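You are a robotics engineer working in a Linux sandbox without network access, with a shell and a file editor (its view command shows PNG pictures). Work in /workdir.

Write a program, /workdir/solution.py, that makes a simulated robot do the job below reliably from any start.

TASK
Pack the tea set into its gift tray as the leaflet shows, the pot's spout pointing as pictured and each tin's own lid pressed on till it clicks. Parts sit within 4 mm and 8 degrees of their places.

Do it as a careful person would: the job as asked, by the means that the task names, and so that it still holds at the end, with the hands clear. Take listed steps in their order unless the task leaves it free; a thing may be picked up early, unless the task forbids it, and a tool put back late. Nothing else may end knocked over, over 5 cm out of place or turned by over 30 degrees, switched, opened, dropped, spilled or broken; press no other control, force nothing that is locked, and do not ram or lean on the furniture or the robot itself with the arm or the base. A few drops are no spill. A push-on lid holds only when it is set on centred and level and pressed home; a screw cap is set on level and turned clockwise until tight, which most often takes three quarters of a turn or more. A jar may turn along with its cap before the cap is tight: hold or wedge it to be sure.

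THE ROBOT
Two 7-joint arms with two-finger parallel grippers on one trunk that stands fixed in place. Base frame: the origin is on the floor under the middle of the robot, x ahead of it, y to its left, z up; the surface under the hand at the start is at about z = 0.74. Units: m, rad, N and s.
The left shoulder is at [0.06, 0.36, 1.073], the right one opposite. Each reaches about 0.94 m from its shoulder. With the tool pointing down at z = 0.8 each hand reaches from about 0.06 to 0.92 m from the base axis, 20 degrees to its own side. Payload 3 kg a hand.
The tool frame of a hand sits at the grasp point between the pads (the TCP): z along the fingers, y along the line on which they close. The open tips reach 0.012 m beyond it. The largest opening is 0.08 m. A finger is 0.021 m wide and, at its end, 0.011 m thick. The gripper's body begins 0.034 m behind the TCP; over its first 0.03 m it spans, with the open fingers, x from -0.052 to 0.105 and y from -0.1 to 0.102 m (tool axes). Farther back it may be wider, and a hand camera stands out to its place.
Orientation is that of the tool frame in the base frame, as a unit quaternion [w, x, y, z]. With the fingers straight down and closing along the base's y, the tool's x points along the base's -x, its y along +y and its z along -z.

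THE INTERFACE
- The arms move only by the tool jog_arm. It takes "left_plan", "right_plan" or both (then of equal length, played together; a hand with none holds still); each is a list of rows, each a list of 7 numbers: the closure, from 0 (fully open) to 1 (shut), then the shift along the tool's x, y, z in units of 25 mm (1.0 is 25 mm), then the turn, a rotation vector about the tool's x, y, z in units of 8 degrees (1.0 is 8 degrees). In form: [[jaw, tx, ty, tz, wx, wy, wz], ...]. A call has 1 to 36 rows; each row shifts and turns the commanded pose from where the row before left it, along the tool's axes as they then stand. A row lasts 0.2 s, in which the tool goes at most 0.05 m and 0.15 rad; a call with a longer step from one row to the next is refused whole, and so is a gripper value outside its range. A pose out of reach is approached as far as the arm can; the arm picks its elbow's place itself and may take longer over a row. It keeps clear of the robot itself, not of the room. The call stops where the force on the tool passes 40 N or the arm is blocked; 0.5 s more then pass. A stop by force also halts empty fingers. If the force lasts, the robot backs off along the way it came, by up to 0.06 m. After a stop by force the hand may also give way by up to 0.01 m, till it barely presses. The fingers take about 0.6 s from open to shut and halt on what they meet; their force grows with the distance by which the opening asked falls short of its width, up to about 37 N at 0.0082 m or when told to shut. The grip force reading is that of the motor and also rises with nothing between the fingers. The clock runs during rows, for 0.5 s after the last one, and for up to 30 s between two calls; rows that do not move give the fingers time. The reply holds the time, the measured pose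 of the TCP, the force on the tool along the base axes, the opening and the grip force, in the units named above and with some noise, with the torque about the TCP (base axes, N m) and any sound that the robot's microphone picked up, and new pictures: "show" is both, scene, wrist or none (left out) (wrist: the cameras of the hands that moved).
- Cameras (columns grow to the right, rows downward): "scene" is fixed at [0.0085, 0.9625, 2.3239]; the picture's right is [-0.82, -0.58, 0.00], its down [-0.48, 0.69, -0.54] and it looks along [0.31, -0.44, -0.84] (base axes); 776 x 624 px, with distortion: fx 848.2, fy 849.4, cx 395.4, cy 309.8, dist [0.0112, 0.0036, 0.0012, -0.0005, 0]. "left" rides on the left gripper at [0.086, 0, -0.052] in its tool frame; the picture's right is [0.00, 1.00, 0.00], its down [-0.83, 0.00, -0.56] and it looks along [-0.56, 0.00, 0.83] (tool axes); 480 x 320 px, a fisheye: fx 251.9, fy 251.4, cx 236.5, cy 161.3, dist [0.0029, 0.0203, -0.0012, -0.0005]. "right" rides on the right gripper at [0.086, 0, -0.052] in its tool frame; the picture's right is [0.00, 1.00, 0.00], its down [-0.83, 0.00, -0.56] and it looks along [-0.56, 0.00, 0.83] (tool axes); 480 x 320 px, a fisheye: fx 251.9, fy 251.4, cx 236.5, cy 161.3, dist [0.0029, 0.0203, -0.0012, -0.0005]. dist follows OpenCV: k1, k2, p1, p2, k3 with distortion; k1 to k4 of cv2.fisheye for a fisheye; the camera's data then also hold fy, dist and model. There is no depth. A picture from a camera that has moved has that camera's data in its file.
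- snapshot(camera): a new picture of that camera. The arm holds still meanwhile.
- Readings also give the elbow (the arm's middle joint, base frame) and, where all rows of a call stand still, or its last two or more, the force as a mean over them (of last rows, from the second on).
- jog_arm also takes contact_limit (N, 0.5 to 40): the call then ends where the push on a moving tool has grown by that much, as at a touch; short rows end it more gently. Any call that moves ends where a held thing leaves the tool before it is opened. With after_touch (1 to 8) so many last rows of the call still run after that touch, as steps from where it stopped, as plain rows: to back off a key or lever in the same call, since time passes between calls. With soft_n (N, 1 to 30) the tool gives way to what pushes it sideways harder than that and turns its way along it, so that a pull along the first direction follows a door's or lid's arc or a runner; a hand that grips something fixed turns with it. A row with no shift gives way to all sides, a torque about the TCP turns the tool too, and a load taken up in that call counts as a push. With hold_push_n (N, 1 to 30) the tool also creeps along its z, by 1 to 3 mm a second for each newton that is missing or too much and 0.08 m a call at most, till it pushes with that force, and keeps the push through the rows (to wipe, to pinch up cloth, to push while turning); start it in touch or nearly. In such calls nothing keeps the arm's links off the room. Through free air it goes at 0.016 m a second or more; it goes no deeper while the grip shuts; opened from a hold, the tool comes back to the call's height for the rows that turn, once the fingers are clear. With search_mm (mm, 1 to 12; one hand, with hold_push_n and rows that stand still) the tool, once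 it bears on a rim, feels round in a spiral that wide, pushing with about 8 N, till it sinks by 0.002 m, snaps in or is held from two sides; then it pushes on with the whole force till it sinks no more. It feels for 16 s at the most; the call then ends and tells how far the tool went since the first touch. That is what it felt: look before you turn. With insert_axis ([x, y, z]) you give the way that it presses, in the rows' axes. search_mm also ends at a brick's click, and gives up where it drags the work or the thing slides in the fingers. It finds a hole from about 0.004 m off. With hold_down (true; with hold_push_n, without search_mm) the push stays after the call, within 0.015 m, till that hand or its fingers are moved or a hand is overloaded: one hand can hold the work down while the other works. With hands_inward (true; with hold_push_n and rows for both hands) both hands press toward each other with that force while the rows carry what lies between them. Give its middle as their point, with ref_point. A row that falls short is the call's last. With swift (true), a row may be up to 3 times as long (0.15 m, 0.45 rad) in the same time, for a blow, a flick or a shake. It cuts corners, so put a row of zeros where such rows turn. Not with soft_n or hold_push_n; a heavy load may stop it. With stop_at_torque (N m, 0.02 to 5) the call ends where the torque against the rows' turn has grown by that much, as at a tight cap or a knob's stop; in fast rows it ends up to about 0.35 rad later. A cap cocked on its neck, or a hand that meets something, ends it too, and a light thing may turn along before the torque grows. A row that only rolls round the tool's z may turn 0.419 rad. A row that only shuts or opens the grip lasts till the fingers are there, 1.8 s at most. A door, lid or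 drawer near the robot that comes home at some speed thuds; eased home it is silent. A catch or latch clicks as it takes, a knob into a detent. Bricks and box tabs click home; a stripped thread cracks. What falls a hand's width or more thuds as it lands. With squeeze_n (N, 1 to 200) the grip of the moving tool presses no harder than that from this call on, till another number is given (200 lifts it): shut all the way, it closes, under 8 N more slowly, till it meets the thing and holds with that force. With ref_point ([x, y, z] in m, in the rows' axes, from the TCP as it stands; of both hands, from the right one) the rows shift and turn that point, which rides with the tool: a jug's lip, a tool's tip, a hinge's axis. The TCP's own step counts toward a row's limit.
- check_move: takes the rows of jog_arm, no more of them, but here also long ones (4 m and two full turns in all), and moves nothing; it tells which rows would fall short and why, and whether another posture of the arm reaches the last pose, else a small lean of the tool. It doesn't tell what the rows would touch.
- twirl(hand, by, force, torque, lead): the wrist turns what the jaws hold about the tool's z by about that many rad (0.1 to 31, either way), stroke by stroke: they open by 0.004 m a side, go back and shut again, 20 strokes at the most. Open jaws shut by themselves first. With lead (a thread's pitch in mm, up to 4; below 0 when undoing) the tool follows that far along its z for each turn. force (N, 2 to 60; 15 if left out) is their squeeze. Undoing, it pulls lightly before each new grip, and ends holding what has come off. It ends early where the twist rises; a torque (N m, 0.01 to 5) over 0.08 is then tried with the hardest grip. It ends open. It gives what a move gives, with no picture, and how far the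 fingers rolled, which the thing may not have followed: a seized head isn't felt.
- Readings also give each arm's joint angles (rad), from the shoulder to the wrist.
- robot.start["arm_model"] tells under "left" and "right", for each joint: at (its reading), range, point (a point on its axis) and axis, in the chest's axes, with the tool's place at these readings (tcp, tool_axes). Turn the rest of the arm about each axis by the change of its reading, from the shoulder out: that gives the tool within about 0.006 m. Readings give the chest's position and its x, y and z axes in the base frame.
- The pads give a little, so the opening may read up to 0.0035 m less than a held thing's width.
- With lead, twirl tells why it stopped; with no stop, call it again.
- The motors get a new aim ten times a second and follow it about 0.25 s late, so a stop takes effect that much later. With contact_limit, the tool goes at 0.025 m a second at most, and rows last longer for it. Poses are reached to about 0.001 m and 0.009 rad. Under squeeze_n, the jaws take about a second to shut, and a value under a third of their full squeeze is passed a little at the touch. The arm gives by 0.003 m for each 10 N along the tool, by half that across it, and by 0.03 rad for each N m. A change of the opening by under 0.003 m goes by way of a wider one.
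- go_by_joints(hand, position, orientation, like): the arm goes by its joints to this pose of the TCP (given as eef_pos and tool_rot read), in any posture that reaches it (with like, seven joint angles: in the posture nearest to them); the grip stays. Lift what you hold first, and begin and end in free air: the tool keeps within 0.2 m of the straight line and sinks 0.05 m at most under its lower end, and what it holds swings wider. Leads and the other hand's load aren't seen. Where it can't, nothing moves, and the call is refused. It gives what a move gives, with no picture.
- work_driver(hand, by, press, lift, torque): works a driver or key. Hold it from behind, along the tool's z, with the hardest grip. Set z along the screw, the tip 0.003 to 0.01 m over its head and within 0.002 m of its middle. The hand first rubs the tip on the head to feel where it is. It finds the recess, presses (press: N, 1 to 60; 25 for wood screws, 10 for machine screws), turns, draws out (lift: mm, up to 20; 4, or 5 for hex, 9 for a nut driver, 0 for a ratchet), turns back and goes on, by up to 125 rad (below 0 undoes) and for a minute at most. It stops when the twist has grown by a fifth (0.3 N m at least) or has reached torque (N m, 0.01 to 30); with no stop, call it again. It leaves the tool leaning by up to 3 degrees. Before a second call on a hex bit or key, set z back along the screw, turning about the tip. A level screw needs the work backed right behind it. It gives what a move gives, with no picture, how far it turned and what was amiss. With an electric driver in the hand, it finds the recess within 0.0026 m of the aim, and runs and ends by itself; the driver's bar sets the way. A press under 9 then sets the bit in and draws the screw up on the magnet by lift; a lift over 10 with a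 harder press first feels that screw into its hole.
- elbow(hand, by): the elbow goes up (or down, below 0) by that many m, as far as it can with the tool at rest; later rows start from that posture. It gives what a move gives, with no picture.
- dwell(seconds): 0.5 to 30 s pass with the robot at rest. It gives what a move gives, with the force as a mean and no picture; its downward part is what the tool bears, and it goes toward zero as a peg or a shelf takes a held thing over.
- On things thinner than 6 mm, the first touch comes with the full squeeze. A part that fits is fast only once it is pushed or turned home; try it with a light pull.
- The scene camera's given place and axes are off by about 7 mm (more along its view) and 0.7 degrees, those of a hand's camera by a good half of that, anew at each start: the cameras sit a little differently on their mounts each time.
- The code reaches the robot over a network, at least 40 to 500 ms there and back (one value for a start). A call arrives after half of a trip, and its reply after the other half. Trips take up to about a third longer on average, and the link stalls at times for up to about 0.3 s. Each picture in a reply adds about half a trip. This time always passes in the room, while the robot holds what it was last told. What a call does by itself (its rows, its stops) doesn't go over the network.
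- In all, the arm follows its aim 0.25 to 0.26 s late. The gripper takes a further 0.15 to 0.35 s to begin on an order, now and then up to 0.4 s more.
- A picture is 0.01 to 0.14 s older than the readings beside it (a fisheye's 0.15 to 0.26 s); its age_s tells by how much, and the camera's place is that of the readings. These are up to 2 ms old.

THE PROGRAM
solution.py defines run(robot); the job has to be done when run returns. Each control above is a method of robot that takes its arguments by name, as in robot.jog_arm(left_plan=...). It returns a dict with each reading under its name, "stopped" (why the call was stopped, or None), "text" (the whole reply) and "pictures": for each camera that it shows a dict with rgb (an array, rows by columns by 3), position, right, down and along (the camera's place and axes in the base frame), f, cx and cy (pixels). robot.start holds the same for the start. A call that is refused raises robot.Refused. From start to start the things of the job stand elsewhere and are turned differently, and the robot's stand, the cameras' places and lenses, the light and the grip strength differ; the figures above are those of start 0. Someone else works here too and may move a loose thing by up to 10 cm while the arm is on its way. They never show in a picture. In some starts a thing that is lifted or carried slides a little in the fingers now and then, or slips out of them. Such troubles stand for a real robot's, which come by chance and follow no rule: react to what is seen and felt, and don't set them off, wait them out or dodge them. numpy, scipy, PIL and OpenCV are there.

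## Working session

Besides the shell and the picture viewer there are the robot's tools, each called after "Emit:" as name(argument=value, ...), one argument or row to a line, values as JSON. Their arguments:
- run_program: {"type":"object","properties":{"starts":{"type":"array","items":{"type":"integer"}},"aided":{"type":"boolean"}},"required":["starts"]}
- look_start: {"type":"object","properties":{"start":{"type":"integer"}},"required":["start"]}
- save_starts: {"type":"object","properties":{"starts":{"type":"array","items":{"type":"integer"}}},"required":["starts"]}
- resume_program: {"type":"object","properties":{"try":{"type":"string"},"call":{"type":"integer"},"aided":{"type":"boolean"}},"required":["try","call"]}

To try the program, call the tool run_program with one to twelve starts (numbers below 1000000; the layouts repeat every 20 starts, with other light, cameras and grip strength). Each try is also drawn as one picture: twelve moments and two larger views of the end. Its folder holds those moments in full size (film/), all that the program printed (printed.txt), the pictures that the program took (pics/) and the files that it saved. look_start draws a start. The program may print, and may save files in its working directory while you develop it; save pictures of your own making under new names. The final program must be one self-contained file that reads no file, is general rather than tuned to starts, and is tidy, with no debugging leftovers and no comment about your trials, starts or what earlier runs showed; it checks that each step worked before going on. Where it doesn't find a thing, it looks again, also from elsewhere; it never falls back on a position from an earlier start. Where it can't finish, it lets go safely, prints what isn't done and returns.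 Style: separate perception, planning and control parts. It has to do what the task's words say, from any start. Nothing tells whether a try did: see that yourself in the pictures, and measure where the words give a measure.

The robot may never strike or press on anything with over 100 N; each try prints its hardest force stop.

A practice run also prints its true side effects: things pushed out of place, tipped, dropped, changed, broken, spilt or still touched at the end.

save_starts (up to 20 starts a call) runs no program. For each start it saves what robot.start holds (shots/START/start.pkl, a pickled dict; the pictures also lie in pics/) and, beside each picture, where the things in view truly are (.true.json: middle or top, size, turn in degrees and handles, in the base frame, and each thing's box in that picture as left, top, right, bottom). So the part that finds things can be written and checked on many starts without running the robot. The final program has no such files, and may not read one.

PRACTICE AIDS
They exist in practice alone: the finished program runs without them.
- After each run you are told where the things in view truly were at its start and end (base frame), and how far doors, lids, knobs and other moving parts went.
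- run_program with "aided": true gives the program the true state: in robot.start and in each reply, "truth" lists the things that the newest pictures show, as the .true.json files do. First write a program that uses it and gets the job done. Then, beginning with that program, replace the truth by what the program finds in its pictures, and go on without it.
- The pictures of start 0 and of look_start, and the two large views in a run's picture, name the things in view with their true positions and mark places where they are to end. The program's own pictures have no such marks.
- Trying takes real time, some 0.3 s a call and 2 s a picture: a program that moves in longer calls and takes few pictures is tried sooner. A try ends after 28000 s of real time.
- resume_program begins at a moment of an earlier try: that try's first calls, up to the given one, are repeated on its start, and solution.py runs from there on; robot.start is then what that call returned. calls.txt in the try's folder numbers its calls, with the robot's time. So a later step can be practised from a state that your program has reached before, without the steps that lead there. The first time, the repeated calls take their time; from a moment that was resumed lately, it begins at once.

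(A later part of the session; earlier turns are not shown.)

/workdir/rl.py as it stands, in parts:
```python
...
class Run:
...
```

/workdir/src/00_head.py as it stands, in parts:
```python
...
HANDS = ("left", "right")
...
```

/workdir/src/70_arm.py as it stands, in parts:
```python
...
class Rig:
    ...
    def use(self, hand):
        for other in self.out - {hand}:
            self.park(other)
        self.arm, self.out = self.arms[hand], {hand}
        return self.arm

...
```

```bash
cd /workdir; cat src/80_scout* src/85_job*
```

```text
# ======================================================================================
# Control: looking around
# ======================================================================================

class Scout:
    """Takes the hand cameras to where they can tell what the scene still lacks."""

    def __init__(self, rig):
        self.rig, self.scene = rig, None

    def survey(self):
        """Finds the tray, calibrates both cameras on it, and finds everything around it."""
        rig = self.rig
        rig.use("left")
        tray, views = self.find_tray((0.5, y, TRAY_TOP) for y in (0.25, 0.0, 0.5, -0.25))
        centre = tray[:3, 3] + (0.08, -0.04, 0)
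        for hand in HANDS:
            rig.use(hand)
            views += self.calibrate(tray)
            views += self.scan(centre, (0.23, 0.55), 0.27, [hand])
        scene = self.scene
        scene.find_board(views)
        scene.find_leaflet(views)
        self.find(views, centre, (0.36, 0.66))
        scene.map_clutter(views)
        self.search_table()
        return scene

    def find_tray(self, lookouts):
        """Looks down at one place after another till the tray shows; returns its pose and the views."""
        views = []
        for point in lookouts:
            views += filter(None, [self.rig.look_at(np.array(point), 0.41, 0, 15)])
            tray = spot_tray(views, TRAY_TOP) if len(views) > 1 else None
            if tray is not None:
                tray, share = fit_tray(views, tray, (10, 6, 4, 3))
                if share > 0.3:
                    return tray, views
        raise Setback("the tray is nowhere to be seen")

    def calibrate(self, tray):
        """Measures how the camera of the hand in use sits on its mount, from views of the tray from all round."""
        arm = self.rig.arm
        side = arm.body.side
        point = tray[:3, 3] + (0, 0.08 * side, 0)
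        views, share = [], 0
        for looks in (((0.18, 0, -5), (0.22, 60, 10), (0.24, -60, 25), (0.2, -125, 5)),
                      ((0.25, -90, 10), (0.2, -30, 0), (0.25, 30, 20))):
            views += filter(None, [self.rig.look_at(point, far, heading * side, pitch) for far, heading, pitch in looks])
            if len(views) > 2:
                tray, share = fit_tray(views, tray, (14, 10, 7, 5, 3, 2, 2, 1.5), calibrate=True)
            if share > 0.7:
                arm.camera.grey = board_grey(views, tray)
                self.scene = self.rig.scene = self.scene or Scene(tray)
                return views
        raise Setback(f"the {arm.hand} camera could not be calibrated")

    def nearer_hand(self, point):
        return "left" if point[1] > self.scene.tray[1, 3] - 0.04 else "right"

    def scan(self, centre, half_size, height, hands=HANDS):
        """Views that cover a region from that height."""
        counts = np.maximum(np.round(2 * np.array(half_size) / (height * np.array([0.9, 0.7]))), (1, 2)).astype(int)
        xs, ys = (centre[i] + half_size[i] * ((2 * np.arange(n) + 1) / n - 1) for i, n in enumerate(counts))
        points = [np.array([x, y, self.scene.board_top]) for i, x in enumerate(xs) for y in ys[::(-1) ** i]]
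        views = []
        for hand in sorted(hands, key=lambda hand: hand not in self.rig.out):
            for point in (point for point in points if self.nearer_hand(point) == hand):
                self.rig.use(hand)
                tries = (self.rig.look_at(point, height / 0.95, 0, pitch) for pitch in (15, -5, 35))
                views += itertools.islice(filter(None, tries), 1)
        return views

    def close_views(self, point, hand=None):
        """Two close views of a point from different sides."""
        hand = hand or self.nearer_hand(point)
        views = []
        for hand in (hand, *(other for other in HANDS if other != hand)):
            arm = self.rig.use(hand)
            bearing = arm.body.bearing(point)
            first = 1 if arm.body.roll(arm.pose) > bearing else -1
            for side in (first, -first):
                looks = ((0.16, 45, 0), (0.16, 70, 5), (0.17, 30, -10), (0.17, 110, 10), (0.2, 20, -15))
                tries = (self.rig.look_at(point, far, bearing + side * heading, pitch) for far, heading, pitch in looks)
                views += itertools.islice(filter(None, tries), 1)
            if len(views) > 1:
                break
        return views

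    def find(self, views, centre, half_size):
        """Finds the missing parts in a region: plain cases in the given views, the others from close by."""
        scene = self.scene
        leads = [(scene.fit_upright(shape, place, views), place) for shape, place in scene.leads(views, centre, half_size, 4)]
        scene.assign([fit for fit, _ in leads], scene.SURE)
        doubtful, visited = [], []
        for lead, place in sorted(leads, key=lambda lead: -lead[0].score):
            lacking = sum(part.shape is lead.shape for part in scene.missing())
            rivals = sum(fit.shape is lead.shape and fit.score > max(0.5, 2 * lead.score) for fit in doubtful)
            fresh = all(np.linalg.norm(place - earlier) > 0.03 for earlier in visited)
            if lacking > rivals and fresh and not scene.around(place, radius=0.02):
                visited.append(place)
                close = self.close_views(np.r_[place, scene.ground(place) + 0.015])
                fits = [scene.examine(shape, spot, close) for shape, spot in scene.leads(close, place, 0.04, 1)] if close else []
                scene.assign(fits, scene.SURE)
                doubtful += fits
        scene.assign(doubtful, scene.LIKELY)

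    def search_table(self):
        """Goes over the whole table, more closely than before, if a part is missing."""
        centre, half_size = self.scene.tray[:3, 3] + (0.08, -0.04, 0), (0.3, 0.65)
        if self.scene.missing():
            self.find(self.scan(centre, half_size, 0.21), centre, half_size)

    def look_around(self, place):
        """Checks on everything round about a place, and looks for what has gone: there, and then everywhere."""
        scene = self.scene
        views = self.scan(place, (0.12, 0.12), 0.22)
        if within(scene.tray, TRAY_HALF + 0.03, place) and not scene.track_tray(views):
            self.follow_tray()
        for part in scene.around(place):
            scene.review(part, views, thorough=False)
        self.find(views, place, 0.18)
        scene.map_clutter(views)
        self.search_table()

    def inspect(self, part, hand=None):
        """Measures a part from close by and checks on its neighbours; returns the views."""
        scene, place, known = self.scene, part.middle, len(self.scene.known())
        views = self.close_views(place, hand)
        if not views:
            raise OutOfReach(f"no camera gets near the {part.name}")
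        if scene.on_tray(part):
            scene.track_tray(views)
        for other in [part, *scene.around(place, but=[part], radius=0.11)]:
            if not other.packed or other is part:
                scene.review(other, views, thorough=other is part)
        if len(scene.known()) < known:
            self.look_around(place)
            raise Setback("things have been moved")
        scene.map_clutter(views)
        return views

    def follow_tray(self):
        """Finds the tray again after it was moved."""
        centre = self.scene.tray[:3, 3]
        tray, views = self.find_tray(centre + (0, y, 0) for y in (0.1, -0.1, 0.3, -0.3))
        self.scene.move_tray(tray)
        self.scene.track_tray(views)

    def check_tray(self):
        """Goes over the tray from close by, to see that all that was packed still sits in its place."""
        scene = self.scene
        views = [view for x in (-0.12, 0, 0.12) for view in self.close_views(apply(scene.tray, np.array([x, 0, 0.01])))]
        if views and not scene.track_tray(views):
            self.follow_tray()
        for part in scene.known():
            if part.packed:
                scene.review(part, views, thorough=False)


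# ======================================================================================
# Control: the job
# ======================================================================================

class Packer:
    """Packs the parts one by one, checking each step and starting it afresh where it failed."""

    SQUEEZE, LID_SQUEEZE, LID_PUSHES = 15, 30, (10, 20)  # N
    SEEKING = MM * np.array([(0, 0, 0), (0, 0, 0), (1.2, 0, 0), (-0.6, 1, 0), (-0.6, -1, 0)])
    MOST_TRIES = 14

    def __init__(self, robot):
        self.rig = Rig(robot)
        self.scout = Scout(self.rig)
        self.scene = self.planner = None
        self.tries = Counter()
        self.carried = None  # the move whose part is in the hand
        self.upset = None  # a place around which things may have been knocked

    def run(self):
        self.scene = self.scout.survey()
        self.planner = Planner(self.scene, {hand: arm.body for hand, arm in self.rig.arms.items()})
        for _ in range(3):
            while part := self.next_part():
                self.tries[part] += 1
                try:
                    self.step(part)
                except Setback as setback:
                    print(f"{part.name}: {setback}")
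                    self.back_off(setback)
            self.scout.check_tray()
            if not self.next_part():
                break

    def next_part(self):
        return next((part for part in self.scene.parts if not part.packed and self.tries[part] < self.MOST_TRIES
                     and (part.base is None or part.base.packed)), None)

    def step(self, part):
        """Clears up after a setback if there was one, or else makes one move towards packing the part."""
        if self.carried:
            self.set_aside()
        elif self.upset is not None:
            place, self.upset = self.upset, None
            self.scout.look_around(place)
        elif part.pose is None:
            self.tries[part] += 4
            self.scout.search_table()
        else:
            self.advance(part)

    def plan(self, choose, part):
        self.planner.hand, self.planner.carried = self.rig.arm.hand, self.carried
        return choose(part)

    def advance(self, part):
        """Looks closely at what is to be moved next for the sake of a part, and moves it."""
        move, looked_at = self.plan(self.planner.next_move, part), {}
        while (subject := move.part if move else part) not in looked_at:
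            looked_at[subject] = self.scout.inspect(subject, move and move.hand)
            if subject is part and not part.clicks and self.scene.seated(part):
                part.packed = True
                return
            move = self.plan(self.planner.next_move, part)
        if move is None:
            self.tries[part] += 2
            raise Setback("no hand can take it")
        tools = [pose @ inverse(move.held) for pose in (move.part.pose, move.target)]
        try:
            self.take(move, looked_at[subject])
            self.deliver(move)
        except Setback as setback:
            self.planner.failed[move.hand] += [] if isinstance(setback, Slipped) else tools
            raise

    def take(self, move, views):
        """Hovers over the part, has a last look at it, goes down round it and grips it."""
        rig, part = self.rig, move.part
        arm, opening = rig.use(move.hand), move.width + 2 * move.gaps[0]
        arm.open_to(opening)
        grasp = part.pose @ inverse(move.held)
        top = part.cloud[:, 2].max() + 0.02 - grasp[2, 3]
        lift = UP * max(top, 0.028, rig.terrain().rise([grasp], opening, margin=6, clearance=6 * MM)[0])
        rig.approach(shifted(grasp, lift))
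        rig.way_to(move.target @ inverse(move.held), move, via=[grasp])
        fit = self.scene.refit(part, [arm.look(), *views])
        if fit.score < 0.3:
            raise Setback("it is no longer where it was")
        part.pose = fit.pose
        grasp = part.pose @ inverse(move.held)
        arm.adjust(shifted(grasp, lift), tolerance=1.5 * MM)
        if arm.feel(grasp, arm.SLOW):
            if arm.pose[2, 3] - grasp[2, 3] > 3 * MM:
                raise Bumped("the fingers met something on their way down")
            arm.rise(MM)
        tool = arm.pose
        arm.grip(self.LID_SQUEEZE if part.clicks else self.SQUEEZE)
        if not -5 * MM < arm.width - move.width < 3 * MM:
            arm.open_to(opening, wait=True)
            raise Bumped("the fingers did not close on it as they should")
        move.held = shifted(move.held, (inverse(tool) @ grasp)[:3, 3] * (1, 0, 1))
        self.carried, arm.heard = move, ""
        self.scene.unpack(part)

    def hover(self, move, clearance):
        """The tool's pose over the target at which the hand and the part are that far above everything."""
        tool = move.target @ inverse(move.held)
        load = apply(move.held, move.part.shape.cloud[:300])
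        return shifted(tool, UP * self.rig.terrain([move.part]).rise([tool], move.width, load, 6, clearance)[0])

    def holding(self):
        return self.rig.arm.width > 0.4 * self.carried.width

    def sight(self, move):
        """Measures, in one picture, how the part sits in the fingers and where its place is."""
        scene, part = self.scene, move.part
        view = self.rig.arm.look()
        if not self.holding():
            raise Slipped("it has left the fingers")
        part.pose = view.tool @ move.held
        fit = scene.fit_held(part, view)
        if fit.score > 0.2:
            part.pose, move.held = fit.pose, inverse(view.tool) @ fit.pose
        elif move.final:
            raise Setback("it cannot be made out in the fingers")
        if move.final:
            spin = inverse(scene.goal(part)) @ move.target
            if not scene.track_tray([view]):
                raise TrayMoved("the tray is not where it was")
            if part.base:
                fit = scene.refit(part.base, [view], spread((2, 2, 0.3), 0.1, 0.7))
                if fit.score > 0.25:
                    part.base.pose = fit.pose
            move.target = scene.goal(part) @ spin

    def line_up(self, move):
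        """Brings the part straight over its target, by sight."""
        arm = self.rig.arm
        for _ in range(3):
            self.sight(move)
            hover = self.hover(move, 12 * MM)
            miss = inverse(hover) @ arm.pose
            if np.linalg.norm((hover - arm.pose)[:2, 3]) < 4 * MM and tilt_of(miss) < 5:
                return
            arm.adjust(hover)

    def deliver(self, move):
        """Carries the part to its target, lowers it till it bears there, and lets go."""
        arm = self.rig.arm
        self.rig.approach(self.hover(move, 12 * MM), move)
        for offset in self.SEEKING:
            self.line_up(move)
            tool = move.target @ inverse(move.held)
            arm.adjust(shifted(self.hover(move, 4 * MM), offset))
            touched = arm.feel(shifted(tool, offset - 8 * MM * UP))
            if not self.holding():
                raise Slipped("it has left the fingers")
            home = touched and arm.pose[2, 3] - tool[2, 3] < (4 if move.final else 7) * MM
            if home and (not (move.final and move.part.clicks) or self.press_home()):
                return self.let_go(move)
            arm.follow(([self.hover(move, 12 * MM)], arm.CAREFUL))
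        raise Setback("it does not go down into its place")

    def press_home(self):
        """Pushes the lid in the hand down onto its tin; tells whether it clicked."""
        arm = self.rig.arm
        for force in self.LID_PUSHES:
            arm.push(force)
            if "snap" in arm.heard or "click" in arm.heard:
                return True
        return False

    def let_go(self, move):
        """Opens the fingers a little, draws them straight up and sees whether the part sits as it should."""
        scene, arm, part = self.scene, self.rig.arm, move.part
        part.pose = arm.pose @ move.held
        arm.open_to(move.width + 2 * move.gaps[1], wait=True)
        self.carried = None
        if move.final and part.clicks:
            scene.join(part)
            part = part.base
        arm.rise(0.045, arm.GUARDED)
        if move.final:
            view = arm.look()
            scene.track_tray([view])
            fit = scene.refit(part, [view], spread((3, 3, 1), 1, 0.7))
            part.pose = fit.pose
            part.packed = fit.score > 0.3 and scene.seated(part)

    def back_off(self, setback):
        """Takes the hand up from where a step failed, and notes what has to be looked at again."""
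        arm = self.rig.arm
        if self.carried and not self.holding():
            self.carried.part.pose, self.carried = None, None
        if isinstance(setback, (Slipped, Bumped)):
            self.upset = arm.pose[:3, 3]
        with suppress(Setback):
            if arm.pose[2, 3] < self.scene.board_top + 0.12:
                arm.rise(0.04)
            if isinstance(setback, TrayMoved):
                self.scout.follow_tray()

    def set_aside(self):
        """Stands the part in the hand on a free spot of the board."""
        part = self.carried.part
        part.pose = self.rig.arm.pose @ self.carried.held
        move = self.plan(self.planner.onto_board, part)
        if move is None:
            return self.lower_and_release()
        self.carried = move
        try:
            self.deliver(move)
        except Setback:
            self.planner.failed[move.hand].append(move.target @ inverse(move.held))
            raise

    def lower_and_release(self):
        """The last resort: sets what the hand holds down right under it."""
        arm, move = self.rig.arm, self.carried
        arm.feel(shifted(arm.pose, UP * (self.scene.table_top - arm.pose[2, 3])), arm.SLOW)
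        move.final, self.upset = False, arm.pose[:3, 3]
        self.let_go(move)

    def finish(self):
        """Empties the hands, takes them away and prints what is not done."""
        for release in (self.set_aside, self.lower_and_release):
            with suppress(Setback):
                if self.carried and self.holding():
                    release()
        for hand in list(self.rig.out):
            with suppress(Setback):
                self.rig.park(hand)
        undone = [part.name for part in (self.scene.parts if self.scene else leaflet_parts()) if not part.packed]
        print("Not packed: " + ", ".join(undone) if undone else "The tea set is packed.")


def run(robot):
    packer = Packer(robot)
    try:
        packer.run()
    except Setback as setback:
        print(f"Stopping: {setback}")
    finally:
        packer.finish()
```

```bash
cd /workdir; cat dev_tail.py build.sh rl.py ed.py
```

```text
# ---- development logging (not part of the final program)
import pickle, time, traceback
LOG=dict(views=[],events=[],text=[]); SHEET=[]; T0=time.time(); DEV={}
TN={'pot':'small clay pot','lid of the pot':'small clay pot lid','jug':'cream sharing jug','scoop':'bamboo leaf scoop','tortoise':'clay tortoise',**{f'{c} tin':f'small {c} tin' for c in('red','green','black')},**{f'lid of the {c} tin':f'{c} tin lid' for c in('red','green','black')}}
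def tname(p): return TN.get(p.name) or p.name.split('(')[1][:-1]+' tasting cup'
def short(p): return p.name.replace('lid of the ','L-').replace(' tin','T').replace(' ','')[:8]
def say(*a): LOG['text'].append('%4.0f '%(time.time()-T0)+' '.join(map(str,a)))
def mm(v): return '('+','.join('%.1f'%x for x in np.ravel(v)/MM)+')'
def vs_truth(p,pose,view):
    tt=[t for t in (getattr(view,'truth',None) or []) if t['name']==tname(p)]
    if not tt or pose is None: return ''
    m=apply(pose,p.shape.centre); t=min(tt,key=lambda t:np.linalg.norm(m-t['centre']))
    return 'err%s tilt %.0f/%.0f'%(mm(m-t['centre']),tilt_of(pose),t.get('tilt',0))+(' yaw %.0f'%wrapped(heading_of(pose[:3,0])-t['yaw'],p.shape.period) if p.shape.period else '')
def crop(v,solids,point,label,half=.05,size=200):
    c=v.project(point); r=half*v.focal[0]/np.linalg.norm(v.eye-point); k=size/2/r
    M=np.array([[k,0,size/2-k*c[0]],[0,k,size/2-k*c[1]]])
    im=np.clip(cv2.warpAffine(v.balanced*130,M,(size,size),flags=cv2.INTER_CUBIC),0,255).astype(np.uint8)
    for s in solids:
        if s.pose is None: continue
        p=s.shape.outline(apply(inverse(s.pose),v.eye))[0]
        for a in (v.project(apply(s.pose,p))@M[:,:2].T+M[:,2])[::2]: cv2.circle(im,tuple(int(round(x)) for x in a),0,(0,255,255),-1)
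    cv2.putText(im,label,(2,12),0,.42,(255,255,0),1); SHEET.append(im)
def state(sc): return dict(tray=sc.tray,names=[p.name for p in sc.parts],poses=[p.pose for p in sc.parts],packed=[p.packed for p in sc.parts])
def wrap(cls,name):
    def deco(f):
        old=getattr(cls,name); setattr(cls,name,lambda self,*a,**k:f(old,self,*a,**k))
    return deco
@wrap(Arm,'look')
def _(old,self):
    r=self._call(self.robot.snapshot,camera=self.hand); pic=r['pictures'][self.hand]; v=View(pic,self.camera,self.width); v.truth=r.get('truth'); v.id=len(LOG['views']); DEV['view']=v
    LOG['views'].append(dict(pic={**pic,'rgb':cv2.imencode('.png',np.asarray(pic['rgb']))[1]},hand=self.hand,width=self.width,truth=v.truth,pose=self.pose)); return v
@wrap(Arm,'_call')
def _(old,self,control,**o):
    try: r=old(self,control,**o)
    except Setback as e: say('   REFUSED',e); raise
    o={k:v for k,v in o.items() if 'plan' not in k}
    if r.get('heard') or 'hold_push_n' in o or (r.get('stopped') and 'as much as' not in r['stopped']): say('   reply',o,r.get('stopped'),'heard',r.get('heard'),'F',self.reading('force'),'at',mm(self.pose[:3,3]),'w %.1f'%(self.width/MM))
    if r.get('truth'):
        for t in r['truth']:
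            if 'cup' not in t['name']:
                c=DEV.setdefault('seen',{}).get(t['name']); DEV['seen'][t['name']]=np.array(t['centre']); m=DEV['packer'].carried or DEV.get('last'); DEV['last']=m
                if c is not None and np.linalg.norm(c-t['centre'])>.005 and not (m and tname(m.part)==t['name']): say('   TRUTH moved',t['name'],c,t['centre'])
    LOG.setdefault('joints',[]).append((time.time()-T0,r.get('clock'),self.hand,self.pose,self.reading('joint angles'),self.reading('elbow'),self.width))
    return r
@wrap(Arm,'raise_elbow')
def _(old,self):
    a,j=self.elbow_sway(),self.reading('joint angles'); old(self); say('   elbow',self.hand,'%.2f>%.2f'%(a,self.elbow_sway()),np.round(j,1),np.round(self.reading('joint angles'),1))
@wrap(Arm,'can_follow')
def _(old,self,path):
    ok=old(self,path)
    if not ok:
        try: t=self.robot.check_move(**{f"{self.hand}_plan": self._rows(path,stride=1.0,swivel=1.0)+self._still(1)})['text']
        except Exception as e: t=repr(e)
        say('   CANNOT',self.hand,np.round(self.reading('joint angles'),1),'to',path[-1][:3,3].round(2),'roll %.0f'%self.body.roll(path[-1]),t.replace('\n',' ')[:330])
    return ok
@wrap(Arm,'feel')
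def _(old,self,goal,*a,**k):
    t=old(self,goal,*a,**k)
    if t or a[:1]!=(self.GUARDED,): say('   feel touched',t,'miss',mm((self.pose-goal)[:3,3]),'F',self.reading('force'))
    return t
@wrap(Arm,'grip')
def _(old,self,f):
    old(self,f); say('   grip w %.1f f %.1f'%(self.width/MM,self.reading('grasp_force')))
def fitlog(kind):
    def f(old,self,part,views,*a,**k):
        vs=views if isinstance(views,list) else [views]; before=part.pose; st=state(self); r=old(self,part,views,*a,**k); res=part if r is None else r
        LOG['events'].append(dict(kind=kind,part=self.parts.index(part),views=[v.id for v in vs],state=st,pose=res.pose,score=res.score,args=a,kw=k))
        if kind=='review' and not k.get('thorough') and res.pose is not None and not part.packed: return r
        if kind=='refit' and DEV.get('inreview'): return r
        d=mm(apply(res.pose,part.shape.centre)-apply(before,part.shape.centre)) if res.pose is not None else 'GONE'
        say('  ',kind,short(part),'v%d %.2f moved'%(vs[0].id,res.score),d,'tilt %.0f'%tilt_of(res.pose) if res.pose is not None else '',vs_truth(part,res.pose,vs[0]))
        if len(SHEET)<200: crop(vs[0],[res],apply(before,part.shape.centre),'%s %s %.2f v%d'%(kind[:4],short(part),res.score,vs[0].id))
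        return r
    return f
wrap(Scene,'refit')(fitlog('refit')); wrap(Scene,'fit_held')(fitlog('held'))
@wrap(Scene,'review')
def _(old,self,*a,**k):
    DEV['inreview']=1
    try: return old(self,*a,**k)
    finally: DEV['inreview']=0
wrap(Scene,'review')(fitlog('review'))
@wrap(Scene,'examine')
def _(old,self,shape,place,views,but=()):
    st=state(self); r=old(self,shape,place,views,but); p=next(p for p in self.parts if p.shape is shape)
    LOG['events'].append(dict(kind='examine',part=self.parts.index(p),views=[v.id for v in views],state=st,place=place,but=[self.parts.index(b) for b in but],pose=r.pose,score=r.score))
    if not DEV.get('inreview'): say('   examine',short(p),'v%d'%views[0].id,np.round(place[:2],2),'%.2f'%r.score,'' if r.pose is None else 'tilt %.0f'%tilt_of(r.pose),vs_truth(p,r.pose,views[0]))
    return r
@wrap(Scene,'track_tray')
def _(old,self,views):
    t=self.tray; st=state(self); ok=old(self,views); LOG['events'].append(dict(kind='track',views=[v.id for v in views],state=st,tray=self.tray,ok=ok))
    say('   track v%d'%views[0].id,ok,mm((self.tray-t)[:3,3]),'yaw %.1f'%heading_of(self.tray[:3,0])); return ok
@wrap(Scene,'seated')
def _(old,self,part):
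    ok=old(self,part); m=inverse(self.goal(part))@part.pose
    if np.linalg.norm(m[:3,3])<.03: say('   seated',short(part),ok,mm(m[:3,3]),'tilt %.1f yaw %.1f'%(tilt_of(m),wrapped(heading_of(m[:3,0]),part.shape.period or 1)))
    return ok
@wrap(Scout,'survey')
def _(old,self):
    sc=old(self); say('survey',sc.tray[:3,3].round(4),len(LOG['views']),'views;',' '.join('%s %.2f%s'%(short(p),p.score,'' if p.pose is not None and tilt_of(p.pose)<3 else '!' if p.pose is None else ' t%.0f'%tilt_of(p.pose)) for p in sc.parts))
    LOG['survey']=dict(state(sc),board=sc.board,board_half=sc.board_half,colourful=sc.colourful,leaflet=sc.leaflet); return sc
@wrap(Packer,'step')
def _(old,self,part):
    say('== step',short(part),'set aside' if self.carried else 'look around' if self.upset is not None else 'search' if part.pose is None else '')
    try: return old(self,part)
    except Setback as e: say('   SETBACK',type(e).__name__,e); raise
@wrap(Packer,'take')
def _(old,self,m,views):
    a,b=m.part.pose@inverse(m.held),m.target@inverse(m.held)
    say('   move',short(m.part),m.hand,'final' if m.final else 'SPOT '+str(m.target[:2,3].round(2)),'from',m.part.middle[:2].round(2),'pitch %.0f>%.0f head %.0f>%.0f w %.1f gaps'%(*[np.sign(x[2,0])*(180-tilt_of(x)) for x in(a,b)],*[heading_of(-x[:3,0]) for x in(a,b)],m.width/MM),mm(m.gaps))
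    return old(self,m,views)
@wrap(Scout,'check_tray')
def _(old,self):
    say('== check'); old(self); say('  ',' '.join('%s %.2f%s'%(short(p),p.score,'' if p.packed else '!') for p in self.scene.parts))
@wrap(Packer,'run')
def _(old,self):
    DEV['packer']=self; return old(self)
_run=run
def run(robot):
    try: _run(robot)
    except BaseException: print(traceback.format_exc()[-900:]); say(traceback.format_exc())
    p=DEV['packer']; LOG['cameras']={h:(a.camera.mount,a.camera.error,a.camera.grey) for h,a in p.rig.arms.items()}; LOG['start']={k:v for k,v in robot.start.items() if k!='pictures'}
    if p.scene: LOG['end']=state(p.scene)
    DEV['fin']=time.time(); say('end: cpu %.0f s, %d views'%(time.process_time(),len(LOG['views']))); print(LOG['text'][-1])
    open('dev.txt','w').write('\n'.join(LOG['text'])+'\n'); pickle.dump(LOG,open('log.pkl','wb'))
    for k in range(0,len(SHEET),48):
        S=SHEET[k:k+48]; S+=[S[0]*0]*(-len(S)%8); cv2.imwrite('sheet%d.png'%(k//48),np.vstack([np.hstack(S[i:i+8]) for i in range(0,len(S),8)])[...,::-1])
#!/bin/bash
# build.sh [dev]  -> solution.py
cd /workdir; cat src/*.py > solution.py; [ "$1" = dev ] && cat dev_tail.py >> solution.py; [ -n "$2" ] && cat $2 >> solution.py
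python -c "exec(open('/workdir/solution.py').read(),{'__name__':'s'})" && wc -l solution.py
"""run-log helpers"""
import os; os.environ['OMP_NUM_THREADS']='1'; os.environ['OPENBLAS_NUM_THREADS']='1'
import glob,pickle
exec(''.join(open(f).read() for f in sorted(glob.glob('/workdir/src/*.py'))))
np.set_printoptions(precision=2,suppress=True,linewidth=160)
TN={'pot':'small clay pot','lid of the pot':'small clay pot lid','jug':'cream sharing jug','scoop':'bamboo leaf scoop','tortoise':'clay tortoise',**{f'{c} tin':f'small {c} tin' for c in('red','green','black')},**{f'lid of the {c} tin':f'{c} tin lid' for c in('red','green','black')}}
def tname(p): return TN.get(p.name) or p.name.split('(')[1][:-1]+' tasting cup'
def short(p): return p.name.replace('lid of the ','L-').replace(' tin','T').replace(' ','')[:8]
def mm(v): return '('+','.join('%.1f'%x for x in np.ravel(v)/MM)+')'
PARTS=leaflet_parts()
class Run:
    def __init__(s,name):
        s.name=name; s.L=L=pickle.load(open(f'/workdir/runs/{name}/log.pkl','rb')); s.cams={h:Camera(*c) for h,c in L['cameras'].items()}; s.events=L['events']; s._v={}
    def view(s,i):
        if i not in s._v:
            if len(s._v)>25: s._v.clear()
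            d=s.L['views'][i]; pic={**d['pic'],'rgb':cv2.imdecode(d['pic']['rgb'],1)}; v=View(pic,s.cams[d['hand']],d['width']); v.truth=d['truth']; v.id=i; v.hand=d['hand']; s._v[i]=v
        return s._v[i]
    def scene(s,st):
        sc=Scene(np.array(s.L['survey']['tray'])); sv=s.L['survey']; sc.board,sc.board_half,sc.colourful,sc.leaflet=sv['board'],sv['board_half'],sv['colourful'],sv['leaflet']; sc.tray=st['tray']
        import copy
        ps={p.name:copy.copy(p) for p in PARTS}
        for p in ps.values():
            if p.base: p.base=ps[p.base.name]
        sc.parts=list(ps.values())
        for p in list(sc.parts):
            if p.name not in st['names']: sc.join(p)
        for n,pose,k in zip(st['names'],st['poses'],st['packed']): ps[n].pose,ps[n].packed=pose,k
        return sc
    def ev(s,kind,name=None):
        for e in s.events:
            if e['kind']==kind and (name is None or name in e['state']['names'][e['part']]): yield e
def truth(v,p,near=None):
    tt=[t for t in (v.truth or []) if t['name']==tname(p)]
    if not tt: return None
    near=p.middle if near is None else near
    return min(tt,key=lambda t:np.linalg.norm(near-t['centre']))
def crop(v,solids,point,label='',half=.05,size=300,dots=True):
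    c=v.project(point); r=half*v.focal[0]/np.linalg.norm(v.eye-point); k=size/2/r
    M=np.array([[k,0,size/2-k*c[0]],[0,k,size/2-k*c[1]]])
    im=np.clip(cv2.warpAffine(v.rgb/v.camera.grey*130,M,(size,size),flags=cv2.INTER_CUBIC),0,255).astype(np.uint8)
    for s in solids:
        if s.pose is None or not dots: continue
        p=s.shape.outline(apply(inverse(s.pose),v.eye))[0]
        for a in (v.project(apply(s.pose,p))@M[:,:2].T+M[:,2])[::2]: cv2.circle(im,tuple(int(round(x)) for x in a),0,(0,255,255),-1)
    cv2.putText(im,label,(2,12),0,.42,(255,255,0),1); return im
def sheet(ims,name,n=4):
    ims=list(ims)+[ims[0]*0]*(-len(ims)%n); cv2.imwrite('/workdir/v/'+name,np.vstack([np.hstack(ims[i:i+n]) for i in range(0,len(ims),n)])[...,::-1])
def sub(path, old, new, count=1):
    path=path if path.startswith('/') else '/workdir/'+path
    s=open(path).read()
    assert old in s, (path, old)
    open(path,'w').write(s.replace(old,new,count))
def between(path, a, b, new):
    path=path if path.startswith('/') else '/workdir/'+path
    s=open(path).read(); i=s.index(a); j=s.index(b,i) if b else len(s)
    open(path,'w').write(s[:i]+new+s[j:])
```

```bash
cd /workdir; ls runs | tail -12; grep -n "CANNOT\|elbow" runs/011_start*/dev.txt | cut -c1-330 | awk 'NR%6==0' | head -50; cat a8.py
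```

```text
008_start16
008_start17
008_start18
008_start19
008_start20
008_start21
009_start5
010_start5
011_start0
011_start3
011_start5
011_start8
runs/011_start0/dev.txt:118:1173    elbow right 0.16>0.06 [-0.9  0.6  0.9  2.3 -1.   0.6 -1.7] [-0.4  0.4  0.5  2.4 -0.5  0.4 -2. ]
runs/011_start0/dev.txt:505:2739    elbow right 0.11>0.01 [ 0.2  0.6  0.8  2.  -0.6  0.8 -0.4] [ 0.8  0.5  0.1  2.  -0.1  0.7 -0.7]
runs/011_start3/dev.txt:11: 296    elbow right 0.02>0.02 [-1.1 -0.4  0.1  2.4  0.1  1.1 -0.4] [-1.1 -0.4  0.1  2.4  0.1  1.1 -0.4]
runs/011_start3/dev.txt:26: 386    CANNOT right [-2.8  0.8  2.2  2.3 -0.7  1.4  0.2] to [0.25 0.42 0.85] roll 45 right hand would fall short: row 3, 4 (row 3: the arm would meet the other arm; short by 0.097 m and 0.105 rad; no clear posture reaches the last pose from here; it does with the tool turned by [0.262, 0.0, 0.035] rad
runs/011_start3/dev.txt:32: 397    CANNOT right [-2.8  0.8  2.2  2.3 -0.7  1.4  0.2] to [0.28 0.41 0.85] roll 105 right hand would fall short: row 4, 5 (row 4: the arm would meet the other arm; short by 0.046 m and 0.105 rad; no clear posture reaches the last pose from here; it does with the tool turned by [0.244, 0.07, 0.0] rad
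runs/011_start3/dev.txt:51: 516    CANNOT left [-0.9 -0.4  0.   2.4  0.   1.1 -0.4] to [ 0.34 -0.38  0.85] roll -24 left hand would fall short: row 2 (row 2: the arm would meet the other arm; short by 0.034 m and 0.035 rad; no clear posture reaches the last pose from here; it does with the tool turned by [-0.244, -0.087, 0.0] ra
runs/011_start3/dev.txt:135:1004    elbow right 0.12>0.07 [-0.6  0.6  0.7  2.3 -0.8  0.5 -1.4] [-0.3  0.5  0.4  2.3 -0.5  0.4 -1.6]
runs/011_start3/dev.txt:240:1396    elbow right 0.01>0.01 [-1.  -0.4  0.1  2.4  0.   1.1 -0.4] [-1.  -0.4  0.1  2.4  0.   1.1 -0.4]
runs/011_start3/dev.txt:248:1427    elbow right 0.12>0.09 [ 0.6  1.2  0.9  1.3 -0.9  1.1 -0.6] [ 0.8  1.   0.7  1.3 -0.7  1.  -0.7]
runs/011_start3/dev.txt:288:1600    CANNOT right [-0.7 -0.4 -0.2  2.4 -0.1  1.1 -0.3] to [0.24 0.4  0.88] roll 55 right hand would fall short: row 3, 4 (row 3: the arm would meet the other arm; short by 0.122 m and 0.157 rad; no clear posture reaches the last pose from here; it does with the tool turned by [0.506, 0.087, 0.087] 
runs/011_start3/dev.txt:294:1616    CANNOT right [-0.7 -0.4 -0.2  2.4 -0.1  1.1 -0.3] to [0.27 0.39 0.88] roll 95 right hand would fall short: row 4 (row 4: the arm would meet the other arm; short by 0.021 m and 0.035 rad; another posture of the arm reaches the last pose)
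runs/011_start3/dev.txt:302:1636    CANNOT right [-0.7 -0.4 -0.2  2.4 -0.1  1.1 -0.3] to [0.24 0.4  0.88] roll 55 right hand would fall short: row 3, 4 (row 3: the arm would meet the other arm; short by 0.126 m and 0.157 rad; no clear posture reaches the last pose from here; it does with the tool turned by [0.506, 0.087, 0.105] 
runs/011_start3/dev.txt:308:1649    CANNOT right [-0.7 -0.4 -0.2  2.4 -0.1  1.1 -0.3] to [0.27 0.39 0.88] roll 95 right hand would fall short: row 4 (row 4: the arm would meet the other arm; short by 0.021 m and 0.035 rad; another posture of the arm reaches the last pose)
runs/011_start3/dev.txt:316:1667    CANNOT right [-0.7 -0.4 -0.2  2.4 -0.1  1.1 -0.3] to [0.24 0.4  0.88] roll 55 right hand would fall short: row 3, 4 (row 3: the arm would meet the other arm; short by 0.123 m and 0.157 rad; no clear posture reaches the last pose from here; it does with the tool turned by [0.506, 0.087, 0.105] 
runs/011_start3/dev.txt:322:1680    CANNOT right [-0.7 -0.4 -0.2  2.4 -0.1  1.1 -0.3] to [0.27 0.39 0.88] roll 95 right hand would fall short: row 4 (row 4: the arm would meet the other arm; short by 0.02 m and 0.035 rad; another posture of the arm reaches the last pose)
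runs/011_start3/dev.txt:330:1700    CANNOT right [-0.7 -0.4 -0.2  2.4 -0.1  1.1 -0.3] to [0.24 0.4  0.88] roll 55 right hand would fall short: row 3, 4 (row 3: joint 1 at its end (1 is at the shoulder); short by 0.277 m and 0.367 rad; no clear posture reaches the last pose from here; it does with the tool turned by [0.506, 0.087
runs/011_start3/dev.txt:336:1713    CANNOT right [-0.7 -0.4 -0.2  2.4 -0.1  1.1 -0.3] to [0.27 0.39 0.88] roll 95 right hand would fall short: row 4 (row 4: the arm would meet the other arm; short by 0.02 m and 0.035 rad; another posture of the arm reaches the last pose)
runs/011_start3/dev.txt:344:1734    CANNOT right [-0.7 -0.4 -0.2  2.4 -0.1  1.1 -0.3] to [0.24 0.4  0.88] roll 55 right hand would fall short: row 3, 4 (row 3: the arm would meet the other arm; short by 0.117 m and 0.157 rad; no clear posture reaches the last pose from here; it does with the tool turned by [0.506, 0.087, 0.105] 
runs/011_start3/dev.txt:350:1748    CANNOT right [-0.7 -0.4 -0.2  2.4 -0.1  1.1 -0.3] to [0.27 0.39 0.88] roll 95 right hand would fall short: row 4 (row 4: the arm would meet the other arm; short by 0.023 m and 0.052 rad; another posture of the arm reaches the last pose)
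runs/011_start3/dev.txt:358:1767    CANNOT right [-0.7 -0.4 -0.2  2.4 -0.1  1.1 -0.3] to [0.24 0.4  0.88] roll 55 right hand would fall short: row 3, 4 (row 3: the arm would meet the other arm; short by 0.123 m and 0.157 rad; no clear posture reaches the last pose from here; it does with the tool turned by [0.506, 0.087, 0.105] 
runs/011_start3/dev.txt:364:1779    CANNOT right [-0.7 -0.4 -0.2  2.4 -0.1  1.1 -0.3] to [0.27 0.39 0.88] roll 95 right hand would fall short: row 4 (row 4: the arm would meet the other arm; short by 0.023 m and 0.052 rad; another posture of the arm reaches the last pose)
runs/011_start3/dev.txt:372:1799    CANNOT right [-0.7 -0.4 -0.2  2.4 -0.1  1.1 -0.3] to [0.24 0.4  0.88] roll 55 right hand would fall short: row 3, 4 (row 3: the arm would meet the other arm; short by 0.123 m and 0.157 rad; no clear posture reaches the last pose from here; it does with the tool turned by [0.506, 0.087, 0.105] 
runs/011_start3/dev.txt:378:1814    CANNOT right [-0.7 -0.4 -0.2  2.4 -0.1  1.1 -0.3] to [0.27 0.39 0.88] roll 95 right hand would fall short: row 4 (row 4: the arm would meet the other arm; short by 0.021 m and 0.035 rad; another posture of the arm reaches the last pose)
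runs/011_start3/dev.txt:386:1833    CANNOT right [-0.7 -0.4 -0.2  2.4 -0.1  1.1 -0.3] to [0.24 0.4  0.88] roll 55 right hand would fall short: row 3, 4 (row 3: joint 1 at its end (1 is at the shoulder); short by 0.277 m and 0.367 rad; no clear posture reaches the last pose from here; it does with the tool turned by [0.506, 0.087
runs/011_start3/dev.txt:392:1844    CANNOT right [-0.7 -0.4 -0.2  2.4 -0.1  1.1 -0.3] to [0.27 0.39 0.88] roll 95 right hand would fall short: row 4 (row 4: the arm would meet the other arm; short by 0.021 m and 0.035 rad; another posture of the arm reaches the last pose)
runs/011_start3/dev.txt:400:1860    CANNOT right [-0.7 -0.4 -0.2  2.4 -0.1  1.1 -0.3] to [0.24 0.4  0.88] roll 55 right hand would fall short: row 3, 4 (row 3: the arm would meet the other arm; short by 0.124 m and 0.157 rad; no clear posture reaches the last pose from here; it does with the tool turned by [0.506, 0.087, 0.105] 
runs/011_start3/dev.txt:406:1870    CANNOT right [-0.7 -0.4 -0.2  2.4 -0.1  1.1 -0.3] to [0.27 0.39 0.88] roll 95 right hand would fall short: row 4 (row 4: the arm would meet the other arm; short by 0.02 m and 0.035 rad; another posture of the arm reaches the last pose)
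runs/011_start3/dev.txt:414:1885    CANNOT right [-0.7 -0.4 -0.2  2.4 -0.1  1.1 -0.3] to [0.24 0.4  0.88] roll 55 right hand would fall short: row 3, 4 (row 3: the arm would meet the robot's body; short by 0.28 m and 0.384 rad; no clear posture reaches the last pose from here; it does with the tool turned by [0.506, 0.087, 0.105
runs/011_start3/dev.txt:420:1895    CANNOT right [-0.7 -0.4 -0.2  2.4 -0.1  1.1 -0.3] to [0.27 0.39 0.88] roll 95 right hand would fall short: row 4 (row 4: the arm would meet the other arm; short by 0.02 m and 0.035 rad; another posture of the arm reaches the last pose)
runs/011_start3/dev.txt:428:1911    CANNOT right [-0.7 -0.4 -0.2  2.4 -0.1  1.1 -0.3] to [0.24 0.4  0.88] roll 55 right hand would fall short: row 3, 4 (row 3: joint 1 at its end (1 is at the shoulder); short by 0.277 m and 0.367 rad; no clear posture reaches the last pose from here; it does with the tool turned by [0.506, 0.087
runs/011_start3/dev.txt:434:1920    CANNOT right [-0.7 -0.4 -0.2  2.4 -0.1  1.1 -0.3] to [0.27 0.39 0.88] roll 95 right hand would fall short: row 4 (row 4: the arm would meet the other arm; short by 0.02 m and 0.035 rad; another posture of the arm reaches the last pose)
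runs/011_start3/dev.txt:442:1936    CANNOT right [-0.7 -0.4 -0.2  2.4 -0.1  1.1 -0.3] to [0.24 0.4  0.88] roll 55 right hand would fall short: row 3, 4 (row 3: the arm would meet the other arm; short by 0.117 m and 0.157 rad; no clear posture reaches the last pose from here; it does with the tool turned by [0.506, 0.087, 0.105] 
runs/011_start3/dev.txt:448:1946    CANNOT right [-0.7 -0.4 -0.2  2.4 -0.1  1.1 -0.3] to [0.27 0.39 0.88] roll 95 right hand would fall short: row 4 (row 4: the arm would meet the other arm; short by 0.021 m and 0.035 rad; another posture of the arm reaches the last pose)
runs/011_start3/dev.txt:456:1963    CANNOT right [-0.7 -0.4 -0.2  2.4 -0.1  1.1 -0.3] to [0.24 0.4  0.88] roll 55 right hand would fall short: row 3, 4 (row 3: the arm would meet the other arm; short by 0.117 m and 0.157 rad; no clear posture reaches the last pose from here; it does with the tool turned by [0.506, 0.087, 0.087] 
runs/011_start3/dev.txt:462:1976    CANNOT right [-0.7 -0.4 -0.2  2.4 -0.1  1.1 -0.3] to [0.27 0.39 0.88] roll 95 right hand would fall short: row 4 (row 4: the arm would meet the other arm; short by 0.023 m and 0.052 rad; no clear posture reaches the last pose from here; it does with the tool turned by [0.262, 0.017, 0.0] rad a
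runs/011_start3/dev.txt:470:1996    CANNOT right [-0.7 -0.4 -0.2  2.4 -0.1  1.1 -0.3] to [0.24 0.4  0.88] roll 55 right hand would fall short: row 3, 4 (row 3: the arm would meet the other arm; short by 0.123 m and 0.157 rad; no clear posture reaches the last pose from here; it does with the tool turned by [0.506, 0.087, 0.087] 
runs/011_start3/dev.txt:476:2009    CANNOT right [-0.7 -0.4 -0.2  2.4 -0.1  1.1 -0.3] to [0.27 0.39 0.88] roll 95 right hand would fall short: row 4 (row 4: the arm would meet the other arm; short by 0.021 m and 0.035 rad; another posture of the arm reaches the last pose)
runs/011_start3/dev.txt:496:2120    elbow right 0.12>0.06 [-1.1 -0.4  1.9  2.6  0.7  0.6  0.3] [-1.3 -0.2  2.1  2.6  0.4  0.5  0.5]
runs/011_start3/dev.txt:557:2331    elbow right 0.11>0.08 [-1.7 -0.6  2.5  2.2  0.6  0.5 -1.4] [-1.8 -0.6  2.6  2.2  0.6  0.5 -1.4]
runs/011_start3/dev.txt:585:2448    CANNOT right [-1.6 -0.4  2.6  2.3  0.4  0.5 -3.5] to [0.31 0.33 0.78] roll 250 right hand would fall short: row 3, 4, 5 (row 3: the arm would meet the other arm; short by 0.111 m and 0.07 rad; another posture of the arm reaches the last pose)
runs/011_start3/dev.txt:596:2479    CANNOT right [-1.6 -0.4  2.7  2.3  0.4  0.5 -0.3] to [0.31 0.33 0.78] roll 50 right hand would fall short: row 3, 4, 5 (row 3: the arm would meet the other arm; short by 0.136 m and 0.105 rad; another posture of the arm reaches the last pose)
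runs/011_start3/dev.txt:647:2773    elbow left 0.12>0.03 [-1.   0.5  1.   2.4 -0.7  0.6 -0.3] [-0.3  0.2  0.3  2.4 -0.2  0.5 -0.7]
runs/011_start3/dev.txt:712:2998    elbow right 0.14>0.06 [-1.4 -0.8  2.2  1.8  0.8  1.   0.3] [-1.8 -0.6  2.7  1.8  0.3  0.8  0.6]
runs/011_start3/dev.txt:753:3165    elbow right 0.15>0.05 [-1.1 -0.7  2.2  2.1  0.8  0.8  0.3] [-1.6 -0.4  2.7  2.2  0.3  0.6  0.6]
runs/011_start5/dev.txt:2: 107    elbow right 0.12>0.04 [ 0.3  0.7  0.8  1.9 -0.8  0.8  1.5] [ 0.7  0.5  0.3  1.9 -0.3  0.7  1.2]
runs/011_start5/dev.txt:135: 990    elbow right 0.11>0.06 [-1.7 -1.   2.3  1.4  0.7  1.1  0.4] [-1.9 -0.8  2.7  1.4  0.4  1.   0.6]
runs/011_start5/dev.txt:283:1593    elbow left 0.15>0.13 [-2.7 -0.6  2.2  2.3  0.9  0.6 -3.4] [-2.8 -0.5  2.3  2.3  0.8  0.6 -3.4]
runs/011_start5/dev.txt:382:1971    elbow right 0.11>0.07 [-1.9 -0.8  2.5  1.8  0.6  0.8 -1.7] [-2.2 -0.7  2.7  1.8  0.4  0.7 -1.6]
runs/011_start5/dev.txt:424:2179    elbow right 0.16>0.05 [ 0.1 -0.6 -0.9  2.4 -0.5  1.2  0. ] [-0.5 -0.4 -0.4  2.4 -0.2  1.1 -0.3]
runs/011_start8/dev.txt:110: 860    elbow right 0.10>0.05 [ 0.5  0.7 -0.6  1.8  0.6  0.8  0.4] [ 0.3  0.6 -0.4  1.8  0.3  0.7  0.6]
from rl import *
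ims=[]
for name,nm in [('011_start3','red tin'),('011_start5','red tin'),('011_start8','red tin')]:
    R=Run(name); e=next(e for e in R.ev('review') if e['state']['names'][e['part']]==nm and e['kw'].get('thorough'))
    sc=R.scene(e['state']); p=sc.parts[e['part']]; vs=[R.view(i) for i in e['views']]; t=truth(vs[0],p); print(name,t['yaw'],heading_of(e['pose'][:3,0]))
    tp=pose_of(turn('z',t['yaw']),e['pose'][:3,3]); others=sc.hiders(p.middle,[p])
    print(' '.join('%d:%.2f'%(a,agreement(p.shape,spun(tp,a),vs,others)) for a in range(-20,21,4)))
    for v in vs: ims.append(crop(v,[Solid(p.shape,tp)],p.middle,name,half=.035,size=400))
sheet(ims,'a1.png',4)
```

```bash
cd /workdir; cat > /tmp/j.py <<'E'
exec(open('/workdir/rl.py').read())
import matplotlib; matplotlib.use('Agg')
E
python -c "import matplotlib" 2>&1; python - <<'E'
exec(open('/workdir/rl.py').read())
r=Run('011_start3'); st=r.L['start']
for h in HANDS: print(h, np.array(st['arm_model'][h]['range']).T)
for n in ['011_start0','011_start3','011_start5','011_start8']:
    r=Run(n); J=r.L['joints']
    for h in HANDS:
        q=np.array([j[4] for j in J if j[2]==h]); print(n,h,len(q),'min',q.min(0),'max',q.max(0), 'frac|J3|>1.2 %.2f'%(abs(q[:,2])>1.2).mean())
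    print(len(J), J[-1][0], J[-1][1])
E
```

```text
Traceback (most recent call last):
  File "<string>", line 1, in <module>
    import matplotlib
ModuleNotFoundError: No module named 'matplotlib'
left [[-2.86 -1.73 -2.86  0.1  -2.86 -0.58 -3.65]
 [ 2.86  1.73  2.86  3.04  2.86  3.12  2.08]]
right [[-2.86 -1.73 -2.86  0.1  -2.86 -0.58 -3.65]
 [ 2.86  1.73  2.86  3.04  2.86  3.12  2.08]]
011_start0 left 635 min [-2.68 -0.44 -0.67  0.82 -0.99 -0.04 -2.99] max [0.79 1.26 2.46 2.83 0.72 1.92 1.61] frac|J3|>1.2 0.02
011_start0 right 380 min [-0.91 -0.48 -0.6   0.77 -2.69  0.34 -3.07] max [1.01 1.38 1.24 2.83 0.25 1.57 1.75] frac|J3|>1.2 0.01
1015 3060.98454785347 2298.2
011_start3 left 360 min [-2.12 -0.83 -0.92  0.6  -0.84  0.16 -2.42] max [1.02 1.3  2.68 2.91 1.08 1.38 1.88] frac|J3|>1.2 0.09
011_start3 right 550 min [-2.85 -1.28 -0.83  0.95 -1.11  0.18 -3.46] max [0.88 1.3  2.84 2.85 1.21 1.66 2.04] frac|J3|>1.2 0.38
910 3261.249056339264 2452.5
011_start5 left 464 min [-2.82 -0.67 -0.47  0.98 -0.81  0.07 -3.5 ] max [0.87 1.2  2.39 2.98 1.16 1.38 1.91] frac|J3|>1.2 0.07
011_start5 right 172 min [-2.85 -1.07 -0.88  0.99 -0.84  0.61 -1.73] max [1.06 1.19 2.85 2.68 0.86 1.64 1.9 ] frac|J3|>1.2 0.62
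636 2212.0868775844574 1595.0
011_start8 left 249 min [-1.22 -0.52 -0.69  1.03 -0.76  0.27 -2.02] max [0.53 1.02 0.8  2.57 0.18 1.51 1.6 ] frac|J3|>1.2 0.00
011_start8 right 381 min [-1.31 -0.43 -0.63  0.67 -0.78  0.22 -3.01] max [0.8  1.31 0.87 2.68 0.81 1.66 1.83] frac|J3|>1.2 0.00
630 1936.813581943512 1427.7
```

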